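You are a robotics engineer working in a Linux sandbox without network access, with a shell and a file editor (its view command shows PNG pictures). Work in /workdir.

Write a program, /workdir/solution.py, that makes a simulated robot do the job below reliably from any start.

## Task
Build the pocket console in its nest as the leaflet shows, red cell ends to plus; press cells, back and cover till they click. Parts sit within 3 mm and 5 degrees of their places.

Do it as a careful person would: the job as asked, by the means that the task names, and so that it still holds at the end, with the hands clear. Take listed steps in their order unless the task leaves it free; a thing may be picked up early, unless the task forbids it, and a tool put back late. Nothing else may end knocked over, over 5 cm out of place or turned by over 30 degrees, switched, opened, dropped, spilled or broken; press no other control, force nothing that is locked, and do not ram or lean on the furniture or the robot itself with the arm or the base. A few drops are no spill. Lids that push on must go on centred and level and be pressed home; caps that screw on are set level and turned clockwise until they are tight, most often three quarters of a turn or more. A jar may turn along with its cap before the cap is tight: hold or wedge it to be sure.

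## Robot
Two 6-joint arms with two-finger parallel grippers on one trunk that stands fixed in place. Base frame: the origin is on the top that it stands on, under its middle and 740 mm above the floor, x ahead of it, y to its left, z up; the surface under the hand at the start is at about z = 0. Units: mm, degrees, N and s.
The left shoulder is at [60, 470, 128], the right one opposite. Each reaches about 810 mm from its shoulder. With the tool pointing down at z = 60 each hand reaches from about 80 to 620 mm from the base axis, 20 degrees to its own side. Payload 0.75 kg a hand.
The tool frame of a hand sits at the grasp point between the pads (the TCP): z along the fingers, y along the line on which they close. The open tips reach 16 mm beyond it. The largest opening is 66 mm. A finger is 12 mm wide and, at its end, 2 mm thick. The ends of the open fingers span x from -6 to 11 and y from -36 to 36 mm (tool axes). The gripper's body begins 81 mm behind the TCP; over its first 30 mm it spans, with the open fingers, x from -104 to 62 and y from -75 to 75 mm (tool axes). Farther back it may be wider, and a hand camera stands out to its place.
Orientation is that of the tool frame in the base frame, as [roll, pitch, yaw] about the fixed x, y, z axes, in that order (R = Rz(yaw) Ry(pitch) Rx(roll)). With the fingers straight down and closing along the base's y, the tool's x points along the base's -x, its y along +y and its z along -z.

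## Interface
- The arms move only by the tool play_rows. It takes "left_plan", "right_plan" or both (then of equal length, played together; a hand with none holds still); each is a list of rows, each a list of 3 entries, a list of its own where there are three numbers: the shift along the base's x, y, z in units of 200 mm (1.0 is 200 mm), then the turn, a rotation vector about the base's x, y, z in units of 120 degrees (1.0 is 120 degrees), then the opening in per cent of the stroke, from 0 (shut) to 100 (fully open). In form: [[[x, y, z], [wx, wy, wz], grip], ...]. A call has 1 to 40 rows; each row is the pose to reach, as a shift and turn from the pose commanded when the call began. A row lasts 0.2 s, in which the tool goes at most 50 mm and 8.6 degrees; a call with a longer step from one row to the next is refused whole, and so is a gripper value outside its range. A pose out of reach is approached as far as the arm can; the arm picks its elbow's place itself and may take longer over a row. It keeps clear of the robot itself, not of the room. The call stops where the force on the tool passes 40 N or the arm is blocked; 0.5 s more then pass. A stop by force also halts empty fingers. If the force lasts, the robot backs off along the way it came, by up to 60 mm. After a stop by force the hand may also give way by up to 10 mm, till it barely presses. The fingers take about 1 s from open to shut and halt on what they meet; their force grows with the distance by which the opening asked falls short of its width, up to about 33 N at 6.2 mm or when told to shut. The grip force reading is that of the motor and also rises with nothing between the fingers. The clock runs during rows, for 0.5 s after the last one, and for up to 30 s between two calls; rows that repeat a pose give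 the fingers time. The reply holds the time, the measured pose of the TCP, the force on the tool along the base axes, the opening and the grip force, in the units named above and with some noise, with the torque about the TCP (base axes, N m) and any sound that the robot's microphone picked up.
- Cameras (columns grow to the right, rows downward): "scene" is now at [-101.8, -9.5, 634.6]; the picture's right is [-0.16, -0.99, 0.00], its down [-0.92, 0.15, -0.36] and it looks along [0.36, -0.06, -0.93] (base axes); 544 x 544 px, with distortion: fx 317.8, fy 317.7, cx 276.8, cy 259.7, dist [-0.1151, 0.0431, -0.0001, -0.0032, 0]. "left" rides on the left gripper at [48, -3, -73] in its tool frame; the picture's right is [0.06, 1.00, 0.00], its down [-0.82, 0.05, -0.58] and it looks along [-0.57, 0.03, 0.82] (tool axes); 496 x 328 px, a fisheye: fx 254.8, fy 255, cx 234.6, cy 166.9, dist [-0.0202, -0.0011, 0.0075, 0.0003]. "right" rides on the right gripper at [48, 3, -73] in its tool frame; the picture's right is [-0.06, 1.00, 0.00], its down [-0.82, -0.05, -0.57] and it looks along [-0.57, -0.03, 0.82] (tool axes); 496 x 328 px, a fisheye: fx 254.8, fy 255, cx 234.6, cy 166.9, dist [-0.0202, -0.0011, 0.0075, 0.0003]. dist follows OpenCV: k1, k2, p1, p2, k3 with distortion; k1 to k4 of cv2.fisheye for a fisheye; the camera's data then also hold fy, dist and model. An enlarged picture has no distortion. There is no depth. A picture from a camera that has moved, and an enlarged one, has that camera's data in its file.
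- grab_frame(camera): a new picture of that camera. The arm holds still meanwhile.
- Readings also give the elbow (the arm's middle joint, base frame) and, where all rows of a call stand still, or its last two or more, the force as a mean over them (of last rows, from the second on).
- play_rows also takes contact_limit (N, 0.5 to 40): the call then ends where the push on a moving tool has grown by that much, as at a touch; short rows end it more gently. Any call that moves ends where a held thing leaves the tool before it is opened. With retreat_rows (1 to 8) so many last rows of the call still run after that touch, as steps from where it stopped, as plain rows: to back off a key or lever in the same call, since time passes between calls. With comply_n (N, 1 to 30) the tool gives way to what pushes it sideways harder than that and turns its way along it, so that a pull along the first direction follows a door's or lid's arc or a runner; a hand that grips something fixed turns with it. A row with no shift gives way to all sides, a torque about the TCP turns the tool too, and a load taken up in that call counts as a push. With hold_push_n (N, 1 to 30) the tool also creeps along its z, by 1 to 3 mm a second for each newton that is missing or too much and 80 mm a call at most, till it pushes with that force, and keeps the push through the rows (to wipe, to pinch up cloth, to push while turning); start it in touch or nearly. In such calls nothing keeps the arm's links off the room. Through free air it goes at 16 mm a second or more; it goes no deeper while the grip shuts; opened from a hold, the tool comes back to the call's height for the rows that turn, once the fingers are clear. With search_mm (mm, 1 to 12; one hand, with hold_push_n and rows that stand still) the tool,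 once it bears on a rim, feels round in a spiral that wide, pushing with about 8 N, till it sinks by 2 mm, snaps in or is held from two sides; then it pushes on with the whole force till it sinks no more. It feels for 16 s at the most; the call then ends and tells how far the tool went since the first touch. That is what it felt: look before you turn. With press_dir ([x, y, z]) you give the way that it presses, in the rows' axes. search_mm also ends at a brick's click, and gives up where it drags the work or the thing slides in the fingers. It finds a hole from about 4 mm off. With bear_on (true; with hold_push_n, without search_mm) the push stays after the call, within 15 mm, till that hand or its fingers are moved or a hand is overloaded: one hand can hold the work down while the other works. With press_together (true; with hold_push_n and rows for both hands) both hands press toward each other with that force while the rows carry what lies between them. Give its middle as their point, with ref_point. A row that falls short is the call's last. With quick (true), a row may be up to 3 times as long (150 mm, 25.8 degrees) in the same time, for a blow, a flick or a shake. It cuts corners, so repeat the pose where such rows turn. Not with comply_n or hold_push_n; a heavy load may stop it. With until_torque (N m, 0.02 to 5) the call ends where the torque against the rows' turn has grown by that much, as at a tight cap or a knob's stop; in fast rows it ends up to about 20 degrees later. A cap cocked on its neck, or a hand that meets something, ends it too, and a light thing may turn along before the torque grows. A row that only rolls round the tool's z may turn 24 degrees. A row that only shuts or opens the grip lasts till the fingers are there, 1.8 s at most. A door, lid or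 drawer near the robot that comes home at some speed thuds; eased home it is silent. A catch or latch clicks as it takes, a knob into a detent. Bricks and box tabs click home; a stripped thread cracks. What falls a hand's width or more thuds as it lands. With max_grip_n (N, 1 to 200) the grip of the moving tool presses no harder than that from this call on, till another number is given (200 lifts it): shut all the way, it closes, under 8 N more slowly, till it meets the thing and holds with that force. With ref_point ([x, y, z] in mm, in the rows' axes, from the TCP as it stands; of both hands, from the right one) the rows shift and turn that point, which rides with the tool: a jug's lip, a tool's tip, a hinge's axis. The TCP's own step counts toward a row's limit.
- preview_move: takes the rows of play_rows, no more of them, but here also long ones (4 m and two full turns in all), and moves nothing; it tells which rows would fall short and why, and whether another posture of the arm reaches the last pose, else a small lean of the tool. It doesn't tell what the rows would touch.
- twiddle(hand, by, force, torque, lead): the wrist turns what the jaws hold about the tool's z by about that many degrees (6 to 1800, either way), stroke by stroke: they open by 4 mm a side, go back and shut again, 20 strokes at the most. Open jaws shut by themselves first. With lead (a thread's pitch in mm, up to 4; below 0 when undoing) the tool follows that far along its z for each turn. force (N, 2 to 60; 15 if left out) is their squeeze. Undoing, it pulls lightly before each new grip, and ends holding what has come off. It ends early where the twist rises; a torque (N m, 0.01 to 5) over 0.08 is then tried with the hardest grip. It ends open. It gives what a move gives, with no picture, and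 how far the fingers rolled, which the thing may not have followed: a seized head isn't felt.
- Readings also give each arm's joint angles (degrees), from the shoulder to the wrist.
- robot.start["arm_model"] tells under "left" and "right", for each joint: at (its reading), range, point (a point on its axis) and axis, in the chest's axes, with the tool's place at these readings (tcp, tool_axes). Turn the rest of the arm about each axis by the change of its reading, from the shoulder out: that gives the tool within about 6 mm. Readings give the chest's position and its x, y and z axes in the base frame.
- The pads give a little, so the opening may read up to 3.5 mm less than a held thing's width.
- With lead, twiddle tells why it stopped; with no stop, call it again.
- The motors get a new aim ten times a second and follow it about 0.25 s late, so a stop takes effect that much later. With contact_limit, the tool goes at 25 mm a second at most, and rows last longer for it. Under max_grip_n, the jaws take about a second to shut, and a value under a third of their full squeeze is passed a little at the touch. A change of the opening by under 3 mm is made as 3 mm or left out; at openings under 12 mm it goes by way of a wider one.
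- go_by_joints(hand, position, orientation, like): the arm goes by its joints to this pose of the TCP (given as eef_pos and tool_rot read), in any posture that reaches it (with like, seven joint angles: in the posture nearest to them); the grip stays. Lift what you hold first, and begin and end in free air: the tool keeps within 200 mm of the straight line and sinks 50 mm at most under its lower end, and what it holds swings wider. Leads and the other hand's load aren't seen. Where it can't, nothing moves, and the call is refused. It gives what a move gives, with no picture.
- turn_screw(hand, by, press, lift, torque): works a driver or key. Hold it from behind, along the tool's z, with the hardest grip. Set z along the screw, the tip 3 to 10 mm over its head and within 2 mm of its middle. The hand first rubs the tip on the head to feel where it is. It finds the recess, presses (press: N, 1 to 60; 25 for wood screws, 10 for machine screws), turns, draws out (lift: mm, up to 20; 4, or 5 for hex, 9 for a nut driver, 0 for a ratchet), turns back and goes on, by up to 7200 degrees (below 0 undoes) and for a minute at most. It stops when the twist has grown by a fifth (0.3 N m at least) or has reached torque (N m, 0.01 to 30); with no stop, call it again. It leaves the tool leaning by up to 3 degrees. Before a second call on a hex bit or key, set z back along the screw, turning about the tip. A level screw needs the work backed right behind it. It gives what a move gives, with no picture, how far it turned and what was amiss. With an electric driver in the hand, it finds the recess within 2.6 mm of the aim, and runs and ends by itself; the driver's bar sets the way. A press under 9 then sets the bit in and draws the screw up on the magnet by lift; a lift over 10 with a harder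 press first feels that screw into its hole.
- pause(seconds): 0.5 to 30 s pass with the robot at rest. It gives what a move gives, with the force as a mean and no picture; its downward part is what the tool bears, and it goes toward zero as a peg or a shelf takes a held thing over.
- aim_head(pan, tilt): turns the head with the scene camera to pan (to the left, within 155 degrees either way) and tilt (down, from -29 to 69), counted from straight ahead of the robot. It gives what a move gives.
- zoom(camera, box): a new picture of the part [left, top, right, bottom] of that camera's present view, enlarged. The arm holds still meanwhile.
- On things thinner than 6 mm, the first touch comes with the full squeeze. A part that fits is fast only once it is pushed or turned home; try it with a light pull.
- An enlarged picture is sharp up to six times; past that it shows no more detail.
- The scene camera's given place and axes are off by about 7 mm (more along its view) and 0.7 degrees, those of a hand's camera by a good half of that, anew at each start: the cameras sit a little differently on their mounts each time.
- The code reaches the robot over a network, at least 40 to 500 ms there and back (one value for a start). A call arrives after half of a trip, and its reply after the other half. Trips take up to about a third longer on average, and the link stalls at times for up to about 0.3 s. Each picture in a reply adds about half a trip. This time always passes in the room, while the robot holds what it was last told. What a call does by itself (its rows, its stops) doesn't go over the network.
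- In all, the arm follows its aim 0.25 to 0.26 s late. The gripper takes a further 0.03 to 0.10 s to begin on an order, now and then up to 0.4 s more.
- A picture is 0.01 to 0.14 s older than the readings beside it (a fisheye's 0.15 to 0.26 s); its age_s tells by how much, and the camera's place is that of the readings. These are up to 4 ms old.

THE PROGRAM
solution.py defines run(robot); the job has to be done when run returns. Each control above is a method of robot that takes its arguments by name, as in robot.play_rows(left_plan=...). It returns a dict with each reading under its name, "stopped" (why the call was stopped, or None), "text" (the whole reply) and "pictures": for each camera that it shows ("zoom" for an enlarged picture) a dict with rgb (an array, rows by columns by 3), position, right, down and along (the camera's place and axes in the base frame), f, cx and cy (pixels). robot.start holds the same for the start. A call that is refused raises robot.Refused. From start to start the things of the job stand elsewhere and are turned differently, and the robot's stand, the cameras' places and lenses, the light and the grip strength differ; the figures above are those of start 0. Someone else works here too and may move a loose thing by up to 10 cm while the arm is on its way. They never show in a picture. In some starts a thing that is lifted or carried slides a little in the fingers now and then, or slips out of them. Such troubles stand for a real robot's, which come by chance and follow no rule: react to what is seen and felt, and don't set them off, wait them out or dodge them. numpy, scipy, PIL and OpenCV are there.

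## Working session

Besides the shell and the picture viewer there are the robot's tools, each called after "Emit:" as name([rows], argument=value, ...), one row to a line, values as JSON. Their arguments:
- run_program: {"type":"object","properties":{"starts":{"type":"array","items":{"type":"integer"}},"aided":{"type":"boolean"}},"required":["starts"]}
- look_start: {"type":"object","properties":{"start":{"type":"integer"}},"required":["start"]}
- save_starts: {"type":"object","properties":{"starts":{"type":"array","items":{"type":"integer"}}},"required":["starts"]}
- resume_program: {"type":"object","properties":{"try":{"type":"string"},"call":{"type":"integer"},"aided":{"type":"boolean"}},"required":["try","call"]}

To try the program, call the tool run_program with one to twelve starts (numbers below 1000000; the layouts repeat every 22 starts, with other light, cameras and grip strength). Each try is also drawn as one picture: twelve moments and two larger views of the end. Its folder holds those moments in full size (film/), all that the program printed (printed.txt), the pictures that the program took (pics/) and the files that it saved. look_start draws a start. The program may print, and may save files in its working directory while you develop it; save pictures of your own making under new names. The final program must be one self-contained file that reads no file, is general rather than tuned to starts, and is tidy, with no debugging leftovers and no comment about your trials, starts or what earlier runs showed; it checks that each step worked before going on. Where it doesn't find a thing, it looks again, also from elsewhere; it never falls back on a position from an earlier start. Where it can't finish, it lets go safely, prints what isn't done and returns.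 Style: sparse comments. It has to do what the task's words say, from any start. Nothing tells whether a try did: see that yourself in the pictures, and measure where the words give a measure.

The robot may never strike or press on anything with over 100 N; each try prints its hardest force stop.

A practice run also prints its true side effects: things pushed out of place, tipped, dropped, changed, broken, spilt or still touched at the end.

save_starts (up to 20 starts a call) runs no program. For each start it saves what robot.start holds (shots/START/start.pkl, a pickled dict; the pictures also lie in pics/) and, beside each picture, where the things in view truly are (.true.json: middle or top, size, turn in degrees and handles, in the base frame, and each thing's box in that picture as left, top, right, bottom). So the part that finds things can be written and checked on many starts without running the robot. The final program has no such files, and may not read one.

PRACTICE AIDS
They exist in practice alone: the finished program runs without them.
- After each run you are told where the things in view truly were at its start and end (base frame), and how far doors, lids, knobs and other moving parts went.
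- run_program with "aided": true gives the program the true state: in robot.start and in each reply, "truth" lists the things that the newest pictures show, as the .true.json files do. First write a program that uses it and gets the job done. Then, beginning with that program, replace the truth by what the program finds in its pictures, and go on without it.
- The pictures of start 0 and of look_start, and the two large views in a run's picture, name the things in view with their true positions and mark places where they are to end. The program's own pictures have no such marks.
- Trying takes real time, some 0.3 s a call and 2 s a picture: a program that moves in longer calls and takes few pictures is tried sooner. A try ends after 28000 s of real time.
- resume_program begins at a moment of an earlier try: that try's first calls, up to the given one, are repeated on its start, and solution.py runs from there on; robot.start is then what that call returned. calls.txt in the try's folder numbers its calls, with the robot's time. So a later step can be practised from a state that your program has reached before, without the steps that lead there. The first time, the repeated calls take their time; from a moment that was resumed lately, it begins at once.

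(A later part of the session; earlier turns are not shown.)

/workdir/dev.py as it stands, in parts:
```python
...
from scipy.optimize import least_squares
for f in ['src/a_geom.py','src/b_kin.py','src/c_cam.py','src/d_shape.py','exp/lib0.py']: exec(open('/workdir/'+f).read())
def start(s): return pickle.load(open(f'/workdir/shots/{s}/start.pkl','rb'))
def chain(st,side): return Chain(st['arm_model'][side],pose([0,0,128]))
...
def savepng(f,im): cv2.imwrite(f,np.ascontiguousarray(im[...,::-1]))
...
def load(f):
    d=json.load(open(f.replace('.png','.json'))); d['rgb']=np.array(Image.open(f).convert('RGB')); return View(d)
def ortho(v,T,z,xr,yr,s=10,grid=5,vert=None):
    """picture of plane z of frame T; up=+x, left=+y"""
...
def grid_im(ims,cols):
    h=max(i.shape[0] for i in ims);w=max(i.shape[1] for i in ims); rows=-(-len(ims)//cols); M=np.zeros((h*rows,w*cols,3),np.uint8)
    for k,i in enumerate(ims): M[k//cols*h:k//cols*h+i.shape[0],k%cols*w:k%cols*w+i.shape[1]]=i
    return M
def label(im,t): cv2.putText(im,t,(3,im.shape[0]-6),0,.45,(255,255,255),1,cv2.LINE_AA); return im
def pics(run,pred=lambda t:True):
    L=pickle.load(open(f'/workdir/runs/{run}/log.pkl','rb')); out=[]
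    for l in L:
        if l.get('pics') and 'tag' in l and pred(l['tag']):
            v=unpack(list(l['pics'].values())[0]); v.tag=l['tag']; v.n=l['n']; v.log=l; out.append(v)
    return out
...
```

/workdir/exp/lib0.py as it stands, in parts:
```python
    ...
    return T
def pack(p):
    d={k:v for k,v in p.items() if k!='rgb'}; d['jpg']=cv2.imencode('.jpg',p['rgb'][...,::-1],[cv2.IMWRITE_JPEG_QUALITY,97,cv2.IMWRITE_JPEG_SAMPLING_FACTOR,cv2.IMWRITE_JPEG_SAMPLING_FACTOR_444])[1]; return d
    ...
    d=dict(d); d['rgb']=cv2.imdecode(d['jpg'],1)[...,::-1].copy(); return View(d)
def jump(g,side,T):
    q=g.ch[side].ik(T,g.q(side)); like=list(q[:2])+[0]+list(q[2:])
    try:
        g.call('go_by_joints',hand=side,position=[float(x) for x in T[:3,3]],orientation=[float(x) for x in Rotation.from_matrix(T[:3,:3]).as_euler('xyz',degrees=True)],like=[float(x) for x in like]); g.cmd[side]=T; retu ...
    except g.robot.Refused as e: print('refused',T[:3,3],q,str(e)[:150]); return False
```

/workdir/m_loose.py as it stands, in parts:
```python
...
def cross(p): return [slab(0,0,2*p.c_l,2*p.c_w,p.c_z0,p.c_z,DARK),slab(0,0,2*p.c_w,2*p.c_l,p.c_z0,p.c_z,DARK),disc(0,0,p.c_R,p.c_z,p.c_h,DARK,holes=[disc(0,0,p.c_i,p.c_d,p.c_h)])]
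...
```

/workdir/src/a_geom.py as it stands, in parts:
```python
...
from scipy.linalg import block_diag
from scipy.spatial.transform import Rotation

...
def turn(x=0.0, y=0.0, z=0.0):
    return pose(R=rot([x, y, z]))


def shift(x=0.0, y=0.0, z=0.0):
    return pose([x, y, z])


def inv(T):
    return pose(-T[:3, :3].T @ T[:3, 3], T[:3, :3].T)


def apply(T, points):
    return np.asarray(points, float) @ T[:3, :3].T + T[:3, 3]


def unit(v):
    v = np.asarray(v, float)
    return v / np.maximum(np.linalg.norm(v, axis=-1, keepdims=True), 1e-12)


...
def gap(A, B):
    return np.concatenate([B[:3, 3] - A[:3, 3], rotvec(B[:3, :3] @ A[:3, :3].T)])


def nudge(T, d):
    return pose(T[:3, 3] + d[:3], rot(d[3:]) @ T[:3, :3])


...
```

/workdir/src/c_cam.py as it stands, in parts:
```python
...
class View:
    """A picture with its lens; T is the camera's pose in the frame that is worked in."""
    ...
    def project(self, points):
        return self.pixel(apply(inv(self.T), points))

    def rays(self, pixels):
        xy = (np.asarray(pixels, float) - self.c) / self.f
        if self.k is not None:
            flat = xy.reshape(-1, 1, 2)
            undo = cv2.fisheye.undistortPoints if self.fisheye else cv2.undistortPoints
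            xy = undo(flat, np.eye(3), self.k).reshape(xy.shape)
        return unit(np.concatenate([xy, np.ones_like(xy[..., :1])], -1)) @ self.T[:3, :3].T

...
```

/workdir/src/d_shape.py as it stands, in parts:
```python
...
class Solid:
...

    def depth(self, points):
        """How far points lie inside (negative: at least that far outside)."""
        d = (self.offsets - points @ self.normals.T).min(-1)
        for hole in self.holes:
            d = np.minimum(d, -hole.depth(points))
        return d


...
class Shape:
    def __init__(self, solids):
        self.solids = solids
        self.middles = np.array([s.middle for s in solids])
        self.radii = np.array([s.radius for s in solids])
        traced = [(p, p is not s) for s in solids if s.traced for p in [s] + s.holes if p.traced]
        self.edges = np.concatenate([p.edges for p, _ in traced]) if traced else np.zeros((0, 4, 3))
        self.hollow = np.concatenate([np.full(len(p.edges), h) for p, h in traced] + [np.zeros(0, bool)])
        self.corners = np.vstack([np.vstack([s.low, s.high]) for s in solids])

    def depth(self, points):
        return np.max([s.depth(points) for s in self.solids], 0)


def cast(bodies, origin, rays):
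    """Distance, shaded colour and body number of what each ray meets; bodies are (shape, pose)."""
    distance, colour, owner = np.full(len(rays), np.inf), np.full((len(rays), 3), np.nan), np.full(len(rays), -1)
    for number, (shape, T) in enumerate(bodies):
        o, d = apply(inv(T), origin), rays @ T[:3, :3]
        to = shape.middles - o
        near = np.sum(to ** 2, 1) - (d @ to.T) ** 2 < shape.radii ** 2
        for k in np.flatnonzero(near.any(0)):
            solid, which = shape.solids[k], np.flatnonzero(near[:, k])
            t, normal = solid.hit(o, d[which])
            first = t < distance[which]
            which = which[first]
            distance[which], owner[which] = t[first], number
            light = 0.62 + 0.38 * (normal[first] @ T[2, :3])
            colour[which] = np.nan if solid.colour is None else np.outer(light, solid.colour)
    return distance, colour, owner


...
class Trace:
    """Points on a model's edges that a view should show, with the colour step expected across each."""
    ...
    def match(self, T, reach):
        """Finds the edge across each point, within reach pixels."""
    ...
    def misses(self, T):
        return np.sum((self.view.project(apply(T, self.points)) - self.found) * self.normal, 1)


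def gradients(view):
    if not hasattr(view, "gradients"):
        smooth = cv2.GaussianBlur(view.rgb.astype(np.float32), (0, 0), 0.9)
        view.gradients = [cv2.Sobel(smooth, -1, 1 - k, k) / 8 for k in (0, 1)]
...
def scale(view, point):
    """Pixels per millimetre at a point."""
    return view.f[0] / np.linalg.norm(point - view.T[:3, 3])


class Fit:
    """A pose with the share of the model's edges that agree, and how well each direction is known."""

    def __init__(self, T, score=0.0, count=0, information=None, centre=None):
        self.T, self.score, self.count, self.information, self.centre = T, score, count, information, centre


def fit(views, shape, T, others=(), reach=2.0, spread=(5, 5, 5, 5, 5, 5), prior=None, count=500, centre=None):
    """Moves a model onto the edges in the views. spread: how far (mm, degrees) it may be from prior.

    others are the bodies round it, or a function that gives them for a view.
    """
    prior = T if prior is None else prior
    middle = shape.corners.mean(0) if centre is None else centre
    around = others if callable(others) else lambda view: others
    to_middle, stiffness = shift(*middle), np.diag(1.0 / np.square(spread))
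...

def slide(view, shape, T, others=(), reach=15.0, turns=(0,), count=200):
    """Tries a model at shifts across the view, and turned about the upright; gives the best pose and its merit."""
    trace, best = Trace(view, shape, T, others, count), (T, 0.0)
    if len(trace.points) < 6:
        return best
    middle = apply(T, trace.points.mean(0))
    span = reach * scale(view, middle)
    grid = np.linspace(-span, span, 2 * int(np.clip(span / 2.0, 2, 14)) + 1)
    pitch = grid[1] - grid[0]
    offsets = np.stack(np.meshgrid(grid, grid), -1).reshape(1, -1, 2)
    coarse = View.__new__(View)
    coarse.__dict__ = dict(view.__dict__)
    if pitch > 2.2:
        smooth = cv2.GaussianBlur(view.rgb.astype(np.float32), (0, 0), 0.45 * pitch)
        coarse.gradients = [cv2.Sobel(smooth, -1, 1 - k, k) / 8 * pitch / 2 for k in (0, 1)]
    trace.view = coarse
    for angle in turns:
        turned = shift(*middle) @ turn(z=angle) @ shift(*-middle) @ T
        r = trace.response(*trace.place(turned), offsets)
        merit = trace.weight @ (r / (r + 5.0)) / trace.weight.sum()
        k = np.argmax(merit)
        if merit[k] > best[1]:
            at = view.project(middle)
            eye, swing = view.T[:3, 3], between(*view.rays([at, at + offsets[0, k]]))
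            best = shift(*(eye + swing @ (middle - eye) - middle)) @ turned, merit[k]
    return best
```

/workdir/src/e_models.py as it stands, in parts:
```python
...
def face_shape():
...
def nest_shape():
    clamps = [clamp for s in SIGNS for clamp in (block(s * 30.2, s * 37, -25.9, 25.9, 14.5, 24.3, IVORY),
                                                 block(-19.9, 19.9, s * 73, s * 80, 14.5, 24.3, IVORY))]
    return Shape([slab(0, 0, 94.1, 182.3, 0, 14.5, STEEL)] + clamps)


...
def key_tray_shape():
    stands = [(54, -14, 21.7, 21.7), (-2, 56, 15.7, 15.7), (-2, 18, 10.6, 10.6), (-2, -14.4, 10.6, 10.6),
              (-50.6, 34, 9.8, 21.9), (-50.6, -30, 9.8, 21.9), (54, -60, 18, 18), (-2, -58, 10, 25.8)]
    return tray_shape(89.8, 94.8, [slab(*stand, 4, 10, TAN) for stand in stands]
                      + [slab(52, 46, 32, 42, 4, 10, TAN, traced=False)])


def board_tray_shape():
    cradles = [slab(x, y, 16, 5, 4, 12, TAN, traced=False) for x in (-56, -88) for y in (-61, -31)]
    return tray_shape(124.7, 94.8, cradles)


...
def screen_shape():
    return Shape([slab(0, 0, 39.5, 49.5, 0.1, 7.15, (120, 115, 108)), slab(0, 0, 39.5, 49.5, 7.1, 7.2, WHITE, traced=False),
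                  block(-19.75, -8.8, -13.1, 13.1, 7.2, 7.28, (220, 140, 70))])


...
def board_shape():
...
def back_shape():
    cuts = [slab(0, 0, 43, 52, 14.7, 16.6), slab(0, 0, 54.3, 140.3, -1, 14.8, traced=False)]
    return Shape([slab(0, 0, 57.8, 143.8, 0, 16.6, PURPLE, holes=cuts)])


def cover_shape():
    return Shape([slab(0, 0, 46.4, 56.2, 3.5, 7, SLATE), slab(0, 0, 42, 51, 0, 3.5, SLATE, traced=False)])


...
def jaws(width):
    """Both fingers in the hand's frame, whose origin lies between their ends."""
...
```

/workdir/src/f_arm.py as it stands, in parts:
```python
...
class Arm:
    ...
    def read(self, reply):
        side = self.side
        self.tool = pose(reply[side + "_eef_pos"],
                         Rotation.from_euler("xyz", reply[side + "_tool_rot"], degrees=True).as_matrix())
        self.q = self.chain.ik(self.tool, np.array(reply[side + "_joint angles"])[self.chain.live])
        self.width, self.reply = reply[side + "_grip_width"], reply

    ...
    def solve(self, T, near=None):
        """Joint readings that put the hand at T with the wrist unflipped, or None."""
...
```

View /workdir/v/a.png

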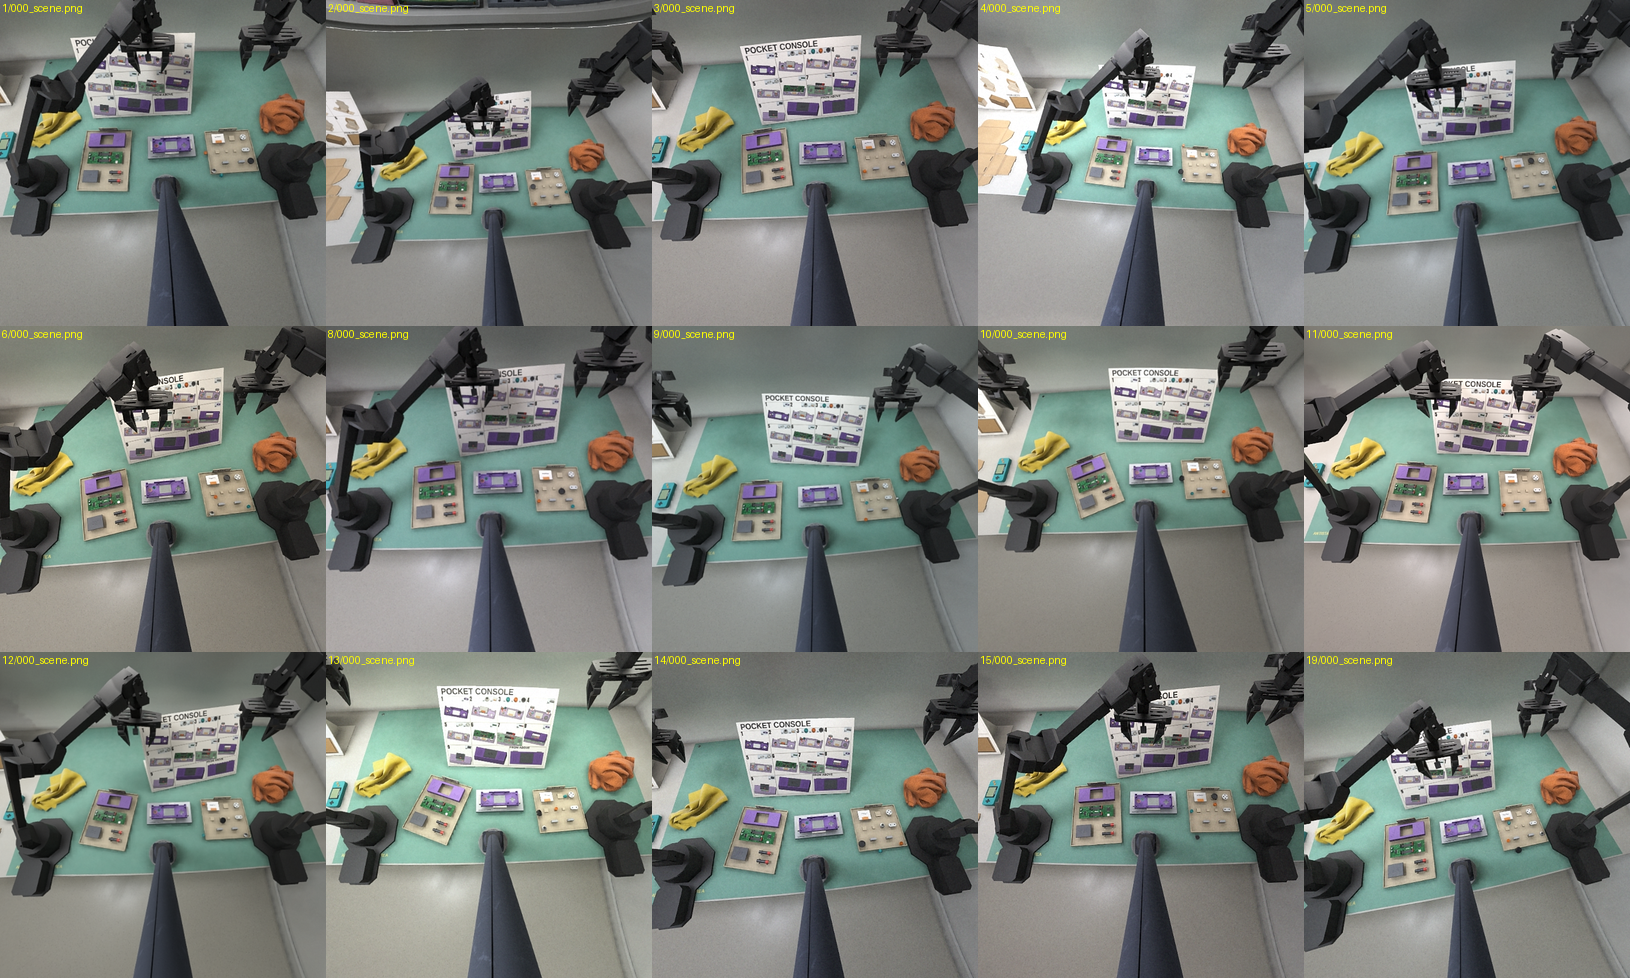

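```bash
cd /workdir; python - <<'E'
s=open('src/d_shape.py').read()
a=s.index('def fit(views'); b=s.index('def slide(')
new='''def fit(views, shape, T, others=(), reach=2.0, spread=(5, 5, 5, 5, 5, 5), prior=None, axes=np.eye(3),
        centre=None, slack=0.03, count=400, rounds=12):
    """Moves a model onto the edges in the views.

    spread is how far (mm and degrees, along axes) it may be from prior, slack how far each view may be off.
    others are the bodies round it, or a function that gives them for a view.
    """
    prior = T if prior is None else prior
    middle = shape.middle if centre is None else np.asarray(centre, float)
    around = others if callable(others) else lambda view: others
    to_middle, frame = shift(*middle), block_diag(axes, axes)
    stiffness = [frame @ np.diag(1.0 / np.square(spread)) @ frame.T]
    for view in views:
        sight = apply(T, middle) - view.T[:3, 3]
        stiffness.append(np.linalg.inv(slack ** 2 * np.eye(3) + np.outer(sight, sight) * (0.06 / shape.size) ** 2))
    stiffness, offsets = block_diag(*stiffness), np.zeros((len(views), 3))
    traces, traced_at = {}, None
    for number in range(rounds):
        moved = np.inf if traced_at is None else np.abs(gap(traced_at, T) * np.repeat([1, shape.size / 57], 3)).max()
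        if moved > 0.8 or (number == 6 and moved > 0.2):
            traces = {k: Trace(v, shape, shift(*offsets[k]) @ T, around(v), count) for k, v in enumerate(views)}
            traces, traced_at = {k: t for k, t in traces.items() if len(t.points) > 5}, T
        if not traces:
            return Fit(T)
        rows = []
        for k, trace in traces.items():
            seen = shift(*offsets[k]) @ T
            span = max(reach * scale(trace.view, apply(T, trace.points.mean(0))), 2.5)
            trace.match(seen, span)
            J = np.zeros((len(trace.points), len(stiffness)))
            J[:, 6 + 3 * k:9 + 3 * k] = J[:, :3] = trace.slopes(seen)
            J[:, 3:6] = np.radians(np.cross((trace.points - middle) @ T[:3, :3].T, J[:, :3]))
            weight = trace.weight * trace.strength * min(1.0, 150 / len(J)) / max(1.0, span / 5) ** 2
            rows.append((J, trace.misses(seen), weight, np.full(len(J), span)))
        J, miss, weight, span = (np.concatenate(column) for column in zip(*rows))
        off, d = np.r_[gap(prior @ to_middle, T @ to_middle), offsets.ravel()], np.zeros(len(stiffness))
        for soft in (1.0, 0.5, 0.3, 0.3):
            w = weight / (1 + ((miss + J @ d) / (soft * span)) ** 2) ** 2
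            H = stiffness + J.T @ (J * w[:, None])
            d = -np.linalg.solve(H, stiffness @ off + J.T @ (w * miss))
        T, offsets = nudge(T @ to_middle, d[:6]) @ inv(to_middle), offsets + d[6:].reshape(-1, 3)
        if span.max() <= 2.5 and np.abs(d).max() < 0.03:
            break
        reach *= 0.6
    agree = total = 0.0
    for k, trace in traces.items():
        near = max(1.2, 0.18 * scale(trace.view, apply(T, middle)))
        close = np.abs(trace.match(shift(*offsets[k]) @ T, near + 1.3)) < near
        agree += np.sum(trace.weight * trace.strength * close)
        total += trace.weight.sum()
    return Fit(T, agree / total, total, np.linalg.inv(H)[:6, :6], apply(T, middle))


'''
s=s[:a]+new+s[b:]
s=s.replace('''        return np.sum((self.view.project(apply(T, self.points)) - self.found) * self.normal, 1)
''','''        return np.sum((self.view.project(apply(T, self.points)) - self.found) * self.normal, 1)

    def slopes(self, T):
        px = self.view.project(apply(T, self.points) + 0.01 * np.eye(4, 3)[:, None])
        return np.sum((px[:3] - px[3]) * self.normal, 2).T / 0.01
''')
s=s.replace('''    def __init__(self, T, score=0.0, count=0, information=None, centre=None):
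        self.T, self.score, self.count, self.information, self.centre = T, score, count, information, centre
''','''    def __init__(self, T, score=0.0, count=0, doubt=None, centre=None):
        self.T, self.score, self.count, self.doubt, self.centre = T, score, count, doubt, centre
''').replace('and how well each direction is known.','and the covariance about its centre.')
s=s.replace('''        self.corners = np.vstack([np.vstack([s.low, s.high]) for s in solids])
''','''        self.corners = np.vstack([np.vstack([s.low, s.high]) for s in solids])
        self.middle = (self.corners.min(0) + self.corners.max(0)) / 2
        self.size = np.linalg.norm(self.corners - self.middle, axis=1).max()
''')
s=s.replace('''    def depth(self, points):
        return np.max([s.depth(points) for s in self.solids], 0)
''','''    def clearance(self, points, within):
        """The least distance of the points from the shape, negative inside, and within at the most."""
        points = points[np.linalg.norm(points - self.middle, axis=1) < self.size + within]
        near = cdist(self.middles, points) < self.radii[:, None] + within
        return min([within] + [-self.solids[k].depth(points[near[k]]).max() for k in np.flatnonzero(near.any(1))])
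''')
s=s.replace('''        to = shape.middles - o
        near = np.sum(to ** 2, 1) - (d @ to.T) ** 2 < shape.radii ** 2
        for k in np.flatnonzero(near.any(0)):
            solid, which = shape.solids[k], np.flatnonzero(near[:, k])
''','''        to = shape.middle - o
        passing = np.flatnonzero(to @ to - (d @ to) ** 2 < shape.size ** 2)
        to = shape.middles - o
        near = np.sum(to ** 2, 1) - (d[passing] @ to.T) ** 2 < shape.radii ** 2
        for k in np.flatnonzero(near.any(0)):
            solid, which = shape.solids[k], passing[near[:, k]]
''')
open('src/d_shape.py','w').write(s)
s=open('src/a_geom.py').read()
s=s.replace("from scipy.spatial.transform","from scipy.spatial.distance import cdist\nfrom scipy.spatial.transform")
open('src/a_geom.py','w').write(s)
E
cat > src/d_tint.py <<'E'


# ---------------------------------------------------------------- finding things by colour

def tint(rgb):
    """Two measures of hue and a lightly weighted one of brightness."""
    log = np.log(np.asarray(rgb, np.float32) + 8)
    return np.stack([log[..., 0] - log[..., 1], log[..., 2] - log[..., 1], 0.3 * log.mean(-1)], -1)


def lattice(middle, half, pitch):
    steps = [np.arange(-int(h / pitch), int(h / pitch) + 1) * pitch for h in half]
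    return np.stack(np.meshgrid(*steps, [0.0], indexing="ij"), -1)[:, :, 0] + middle


class Sheet:
    """A view laid out on a level plane, and how much each spot differs from the bodies known to be there."""

    def __init__(self, view, bodies, middle, half, pitch):
        self.pitch, self.eye, self.points = pitch, view.T[:3, 3], lattice(middle, half, pitch)
        px = view.project(self.points)
        smooth = cv2.GaussianBlur(view.rgb, (0, 0), max(0.3, 0.35 * pitch * scale(view, middle)))
        self.tint = tint(cv2.remap(smooth, px.astype(np.float32), None, cv2.INTER_LINEAR))
        self.rays = unit(self.points - self.eye)
        distance, colour, owner = cast(bodies, self.eye, self.rays.reshape(-1, 3))
        self.distance, owner = distance.reshape(px.shape[:2]), owner.reshape(px.shape[:2])
        known = tint(colour).reshape(self.tint.shape)
        seen = view.inside(px) & (self.rays @ view.T[:3, 2] > 0.3) & np.isfinite(known[..., 0])
        self.novelty = np.zeros(seen.shape, np.float32)
        if not seen.any():
            return
        self.tint -= np.median((self.tint - known)[seen], 0)
        for body in np.unique(owner[seen]):
            mine = seen & (owner == body)
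            known[mine] += np.clip(np.median((self.tint - known)[mine], 0), -0.1, 0.1)
        step = max(1, round(1.2 / pitch))
        differences = [np.sum((self.tint - np.roll(known, (i * step, j * step), (0, 1))) ** 2, -1)
                       for i in (-1, 0, 1) for j in (-1, 0, 1)]
        least = np.nan_to_num(np.min(differences, 0)) * seen
        self.novelty = (least ** 2 / (least ** 2 + 0.13 ** 4)).astype(np.float32)

    def likeness(self, paint):
        width = 0.17 + 0.18 * np.linalg.norm(paint[:2] - tint(GREY)[:2])
        return np.exp(-0.5 * np.sum((self.tint - paint) ** 2, -1) / width ** 2).astype(np.float32)

    def matches(self, bodies, yaws, count=3):
        """The best (merit, point, yaw) for a group of bodies, judged by its colours from above."""
        size = max(np.linalg.norm(apply(T, shape.corners)[:, :2], axis=1).max() for shape, T in bodies)
        rim = 3 + 0.1 * size
        points = lattice(np.zeros(3), (size + rim + self.pitch,) * 2, self.pitch)
        eye = np.array([0, 0, 5000.0])
        _, colour, owner = cast(bodies, eye, unit(points - eye).reshape(-1, 3))
        inside = (owner >= 0).reshape(points.shape[:2])
        paints = tint(np.where(np.isnan(colour), GREY, colour)).reshape(points.shape)
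        ring = ~inside & (ndimage.distance_transform_edt(~inside) * self.pitch < rim)
        layers, left = [], inside.copy()
        while left.sum() > 0.04 * inside.sum():
            values, counts = np.unique(paints[left].round(1), axis=0, return_counts=True)
            paint = values[counts.argmax()]
            mask = left & (np.linalg.norm(paints - paint, axis=-1) < 0.15)
            left &= ~mask
            kernel = mask / inside.sum() - 0.6 * ring / ring.sum() * mask.sum() / inside.sum()
            layers.append((self.novelty * self.likeness(paint), kernel.astype(np.float32)))
        maps = []
        for yaw in yaws:
            M = cv2.getRotationMatrix2D(((len(points) - 1) / 2,) * 2, float(yaw), 1.0)
            maps.append(sum(cv2.filter2D(layer, -1, cv2.warpAffine(kernel, M, kernel.shape), borderType=cv2.BORDER_CONSTANT)
                            for layer, kernel in layers))
        merit, best, found = np.max(maps, 0), np.argmax(maps, 0), []
        for _ in range(count):
            k = np.unravel_index(merit.argmax(), merit.shape)
            found.append((merit[k], self.points[k], yaws[best[k]]))
            merit[np.linalg.norm(self.points - self.points[k], axis=-1) < size] = -1
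        return found
E
cat > dev2.py <<'E'
import pickle,json,glob,sys,os,time
src=''.join(open(f).read() for f in sorted(glob.glob('/workdir/src/*.py')))
open('/workdir/_all.py','w').write(src)
_d=open('/workdir/dev.py').read()
exec(compile(src,'/workdir/_all.py','exec'))
exec(_d[_d.index('def start(s)'):])
_l=open('/workdir/exp/lib0.py').read(); exec(_l[_l.index('def pack('):_l.index('def jump(')])
np.set_printoptions(precision=2,suppress=True,linewidth=200)
def truth(s):
    th={}
    for f in sorted(glob.glob(f'/workdir/shots/{s}/pics/*.true.json')):
        for t in json.load(open(f))['things']: th.setdefault((t['name'],tuple(round(c) for c in t.get('centre',[0]))),t)
    return list(th.values())
E
cat > t3.py <<'E'
from dev2 import *
face=[(face_shape(),np.eye(4)),(nest_shape(),np.eye(4))]
keys=[(key_tray_shape(),np.eye(4)),(screen_shape(),shift(52,46,10))]
brd=[(board_tray_shape(),np.eye(4)),(board_shape(),shift(2,0,14.4)),(back_shape(),shift(76,0,4)),(cover_shape(),shift(-72,46,11.6))]
for s in range(20):
    v=View(start(s)['pictures']['scene']); t0=time.time()
    sh=Sheet(v,[TABLE],np.array([160,0,10.]),(170,420),3)
    th={t['name']:t for t in truth(s)}
    o=[]
    for n,b,ref,loc in(('face',face,'console face',(0,0)),('keys',keys,'screen module',(52,46)),('brd',brd,'console main board',(2,0))):
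        m=sh.matches(b,np.arange(-45,46,5),2); t=th[ref]; T=shift(*m[0][1])@turn(z=m[0][2])
        o.append(f"{n} {m[0][0]:.2f}/{m[1][0]:5.2f} d={np.round(apply(T,[*loc,0])[:2]-t['centre'][:2])} {m[0][2]-t['yaw']-90:3.0f}")
    print(s,' | '.join(o),round(time.time()-t0,1))
E
python t3.py
```

```text
0 face 0.53/ 0.32 d=[-10.  -9.]   0 | keys 0.71/ 0.48 d=[-19.  -5.]   0 | brd 0.55/ 0.38 d=[ -7. -12.]  -1 0.4
1 face 0.54/ 0.33 d=[ 8. -9.]   0 | keys 0.72/ 0.49 d=[ 2. -5.]   0 | brd 0.54/ 0.39 d=[  2. -10.]   3 0.4
2 face 0.53/ 0.32 d=[  2. -18.]   0 | keys 0.67/ 0.46 d=[ -7. -20.]   0 | brd 0.50/ 0.37 d=[ -1. -15.]   2 0.4Traceback (most recent call last):
  File "/workdir/t3.py", line 11, in <module>
    m=sh.matches(b,np.arange(-45,46,5),2); t=th[ref]; T=shift(*m[0][1])@turn(z=m[0][2])
                                             ~~^^^^^
KeyError: 'console face'
```

```bash
cd /workdir; sed -i "s/t=th\[ref\];/t=th.get(ref,dict(centre=[170,-30],yaw=-90));/" t3.py; python t3.py | tail -17
```

```text
3 face 0.57/ 0.36 d=[11. -3.]   0 | keys 0.71/ 0.50 d=[ 5. -5.]  -1 | brd 0.57/ 0.40 d=[ 7. -1.]  -2 0.4
4 face 0.51/ 0.32 d=[2. 0.]   0 | keys 0.68/ 0.46 d=[-7.  1.]   0 | brd 0.51/ 0.38 d=[-2.  1.]  -2 0.4
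5 face 0.54/ 0.32 d=[ 17. -12.]   0 | keys 0.66/ 0.48 d=[  6. -15.]   0 | brd 0.53/ 0.38 d=[14. -7.]   0 0.4
6 face 0.53/ 0.31 d=[-1. -3.]   0 | keys 0.66/ 0.47 d=[-7. -5.]   0 | brd 0.52/ 0.37 d=[-3.  2.]   1 0.4
7 face 0.54/ 0.27 d=[11.  0.]   0 | keys 0.72/ 0.51 d=[8. 7.]   0 | brd 0.50/ 0.38 d=[ 8. -9.]  -3 0.4
8 face 0.56/ 0.31 d=[17. -3.]   0 | keys 0.70/ 0.50 d=[10. -1.]   1 | brd 0.54/ 0.39 d=[13.  0.]   0 0.4
9 face 0.55/ 0.36 d=[ 2. -3.]   0 | keys 0.71/ 0.49 d=[-4.  1.]   0 | brd 0.58/ 0.38 d=[-3. -5.]   1 0.4
10 face 0.53/ 0.33 d=[14. -9.]   0 | keys 0.69/ 0.47 d=[  8. -11.]   0 | brd 0.53/ 0.38 d=[ 9. -8.]  -2 0.4
11 face 0.52/ 0.32 d=[11. -5.]   0 | keys 0.70/ 0.47 d=[ 2. -7.]   0 | brd 0.52/ 0.36 d=[ 8. -8.]   0 0.4
12 face 0.53/ 0.31 d=[2. 3.]   0 | keys 0.69/ 0.47 d=[-4.  7.]   0 | brd 0.51/ 0.37 d=[-1.  3.]   1 0.4
13 face 0.53/ 0.34 d=[  5. -12.]   0 | keys 0.67/ 0.46 d=[  1. -12.]  -3 | brd 0.54/ 0.36 d=[  6. -14.]   1 0.4
14 face 0.54/ 0.34 d=[ 5. -3.]   0 | keys 0.70/ 0.47 d=[-1. -2.]   0 | brd 0.55/ 0.38 d=[-0. -4.]   3 0.4
15 face 0.54/ 0.32 d=[-1. -6.]   0 | keys 0.67/ 0.47 d=[-7. -5.]   0 | brd 0.55/ 0.37 d=[-5. -5.]   0 0.4
16 face 0.55/ 0.34 d=[2. 9.]   0 | keys 0.72/ 0.48 d=[-4. 13.]   0 | brd 0.54/ 0.40 d=[-5. 12.]   2 0.4
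17 face 0.54/ 0.32 d=[ 8. 12.]   0 | keys 0.73/ 0.49 d=[ 2. 16.]   0 | brd 0.56/ 0.39 d=[ 7. 14.]   0 0.4
18 face 0.57/ 0.32 d=[ 2. -3.]   0 | keys 0.73/ 0.49 d=[-4.  1.]   0 | brd 0.54/ 0.40 d=[ 3. -4.]  -3 0.4
19 face 0.53/ 0.30 d=[-7.  3.]   0 | keys 0.68/ 0.42 d=[-10.   4.]   0 | brd 0.50/ 0.37 d=[-13.   6.]  -1 0.4
```

```bash
cd /workdir; cat > t4.py <<'E'
from dev2 import *
ims=[]
for run in ('010_start17','010_start7'):
    V=pics(run,lambda t:t[0]=='right' and t[2]=='wide')
    print([(i,v.tag[1],np.round(v.T[:3,3]).tolist()) for i,v in enumerate(V)])
    for i,v in enumerate(V):
        px=v.project(np.array([70,-390,10.]))
        if v.inside(px,25) and (np.array([70,-390,10.])-v.T[:3,3])@v.T[:3,2]>0: ims.append(label(np.clip(255*(v.rgb/255.)**.6,0,255).astype(np.uint8),f'{run} {i}'))
savepng('v/a.png',grid_im(ims[:9],3)); print(len(ims))
E
rm -f v/a.png; python t4.py
```

```text
[(0, 'keys', [117.0, -268.0, 198.0]), (1, 'keys', [68.0, -232.0, 195.0]), (2, 'keys', [23.0, -256.0, 135.0]), (3, 'keys', [56.0, -141.0, 133.0]), (4, 'keys', [69.0, -176.0, 185.0]), (5, 'keys', [79.0, -365.0, 146.0]), (6, 'keys', [212.0, -350.0, 144.0]), (7, 'keys', [260.0, -269.0, 144.0]), (8, 'face', [131.0, -29.0, 167.0]), (9, 'face', [142.0, 80.0, 116.0]), (10, 'face', [188.0, -151.0, 114.0]), (11, 'face', [284.0, -35.0, 117.0])]
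[(0, 'keys', [118.0, -268.0, 198.0]), (1, 'keys', [69.0, -231.0, 194.0]), (2, 'keys', [22.0, -257.0, 135.0]), (3, 'keys', [55.0, -141.0, 133.0]), (4, 'keys', [67.0, -178.0, 187.0]), (5, 'keys', [79.0, -365.0, 147.0]), (6, 'keys', [212.0, -350.0, 144.0]), (7, 'keys', [259.0, -267.0, 145.0]), (8, 'face', [129.0, -30.0, 168.0]), (9, 'face', [141.0, 80.0, 117.0]), (10, 'face', [186.0, -152.0, 113.0]), (11, 'face', [284.0, -36.0, 117.0])]
13
```

View /workdir/v/a.png

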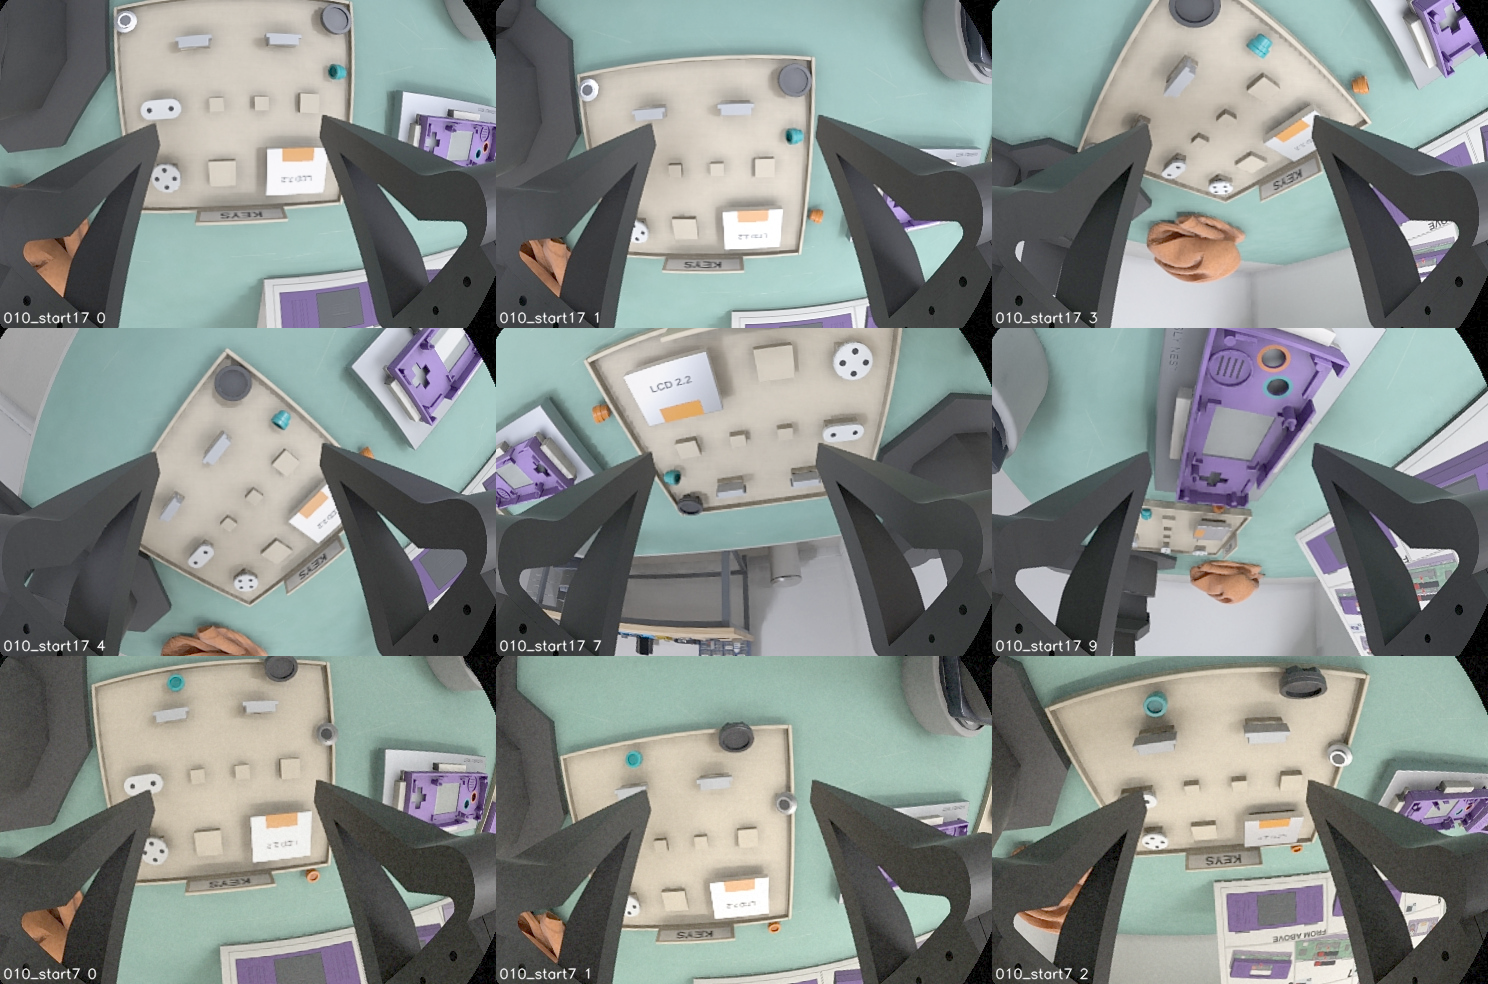

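```bash
cd /workdir; cat > t4.py <<'E'
from dev2 import *
ims=[]
for run,s in (('010_start17',17),('010_start7',7)):
    V=pics(run,lambda t:t[0]=='right' and t[2]=='wide')
    t=[t for t in truth(s) if 'screen' in t['name']][0]; K=shift(*t['centre'][:2])@turn(z=t['yaw']+90)@shift(-52,-46)
    sh=key_tray_shape()
    for i in (0,1,7):
        v=V[i]; t0=time.time()
        oth=[TABLE,(jaws(66),v.T@inv(MOUNT['right'])@TIP),(screen_shape(),K@shift(52,46,10))]
        S=Sheet(v,oth[:2],K[:3,3]+[0,0,6],(150,150),3); m=S.matches([(sh,np.eye(4)),(screen_shape(),shift(52,46,10))],np.arange(-45,46,5),1)[0]
        T=shift(*m[1][:2])@turn(z=m[2]); o=[]
        best=None
        for k in(-12,0,12):
            T1=shift(*(k*unit(v.T[:3,3]-T[:3,3])))@T
            T1,_=slide(v,sh,T1,oth[:2],15,(-4,0,4)); F=fit([v],sh,T1,oth[:2],reach=6,spread=(15,15,15,5,5,5)); F=fit([v],sh,F.T,oth[:2],reach=3,spread=(15,15,15,5,5,5)); o.append(round(F.score,2))
            if best is None or F.score>best.score: best=F
        print(run,i,round(m[0],2),o,gap(K,best.T),gap(T,best.T),round(time.time()-t0,1),np.sqrt(np.diag(best.doubt)))
        v.T=K@inv(best.T)@v.T
        v.rgb=np.clip(255*(v.rgb/255.)**.5,0,255).astype(np.uint8)
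        ims.append(label(ortho(v,shift(60,-470,0),12,(-120,120),(-10,150),2.5,20),f'{s} {i} eye {np.round(v.T[:3,3]-[60,-470,0])}'))
savepng('v/a.png',grid_im(ims,3))
E
rm -f v/a.png; python t4.py
```

```text
010_start17 0 0.06 [0.0, np.float64(0.8), np.float64(0.63)] [ 1.71 -3.5  -2.74 -1.47  0.08 -1.41] [-4.29 -0.5  -2.74 -1.47  0.08 -1.41] 0.2 [0.36 0.28 0.31 0.38 0.33 0.18]
010_start17 1 0.54 [0.0, np.float64(0.81), np.float64(0.82)] [ 2.07 -4.33 -1.57 -1.65 -0.12 -1.42] [-0.93 -1.33 -1.57 -1.65 -0.12 -1.42] 0.2 [0.18 0.26 0.28 0.33 0.24 0.12]
010_start17 7 0.55 [np.float64(0.46), np.float64(0.8), np.float64(0.54)] [ 0.27 -3.54 -1.96 -1.03  0.05 -1.59] [ 3.27 -0.54 -1.96 -1.03  0.1   3.41] 0.3 [0.2  0.27 0.2  0.24 0.16 0.15]
010_start7 0 0.04 [0.0, np.float64(0.83), np.float64(0.48)] [ 12.5  -19.34  -1.93  -4.37  -0.69   1.21] [-14.5    1.66  -1.93  -4.37  -0.69   1.21] 0.2 [0.23 0.28 0.25 0.3  0.29 0.12]
010_start7 1 0.5 [0.0, np.float64(0.82), np.float64(0.82)] [ 17.05 -17.13   1.05  -4.19  -1.5    1.37] [-0.95  0.87  1.05 -4.19 -1.5   1.37] 0.2 [0.18 0.26 0.31 0.35 0.25 0.12]
010_start7 7 0.49 [np.float64(0.52), np.float64(0.79), np.float64(0.55)] [  1.36 -14.01   1.61  -3.59   0.22   1.39] [ 1.36  6.99  1.61 -3.59  0.22  1.39] 0.2 [0.2  0.26 0.2  0.24 0.17 0.14]
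```

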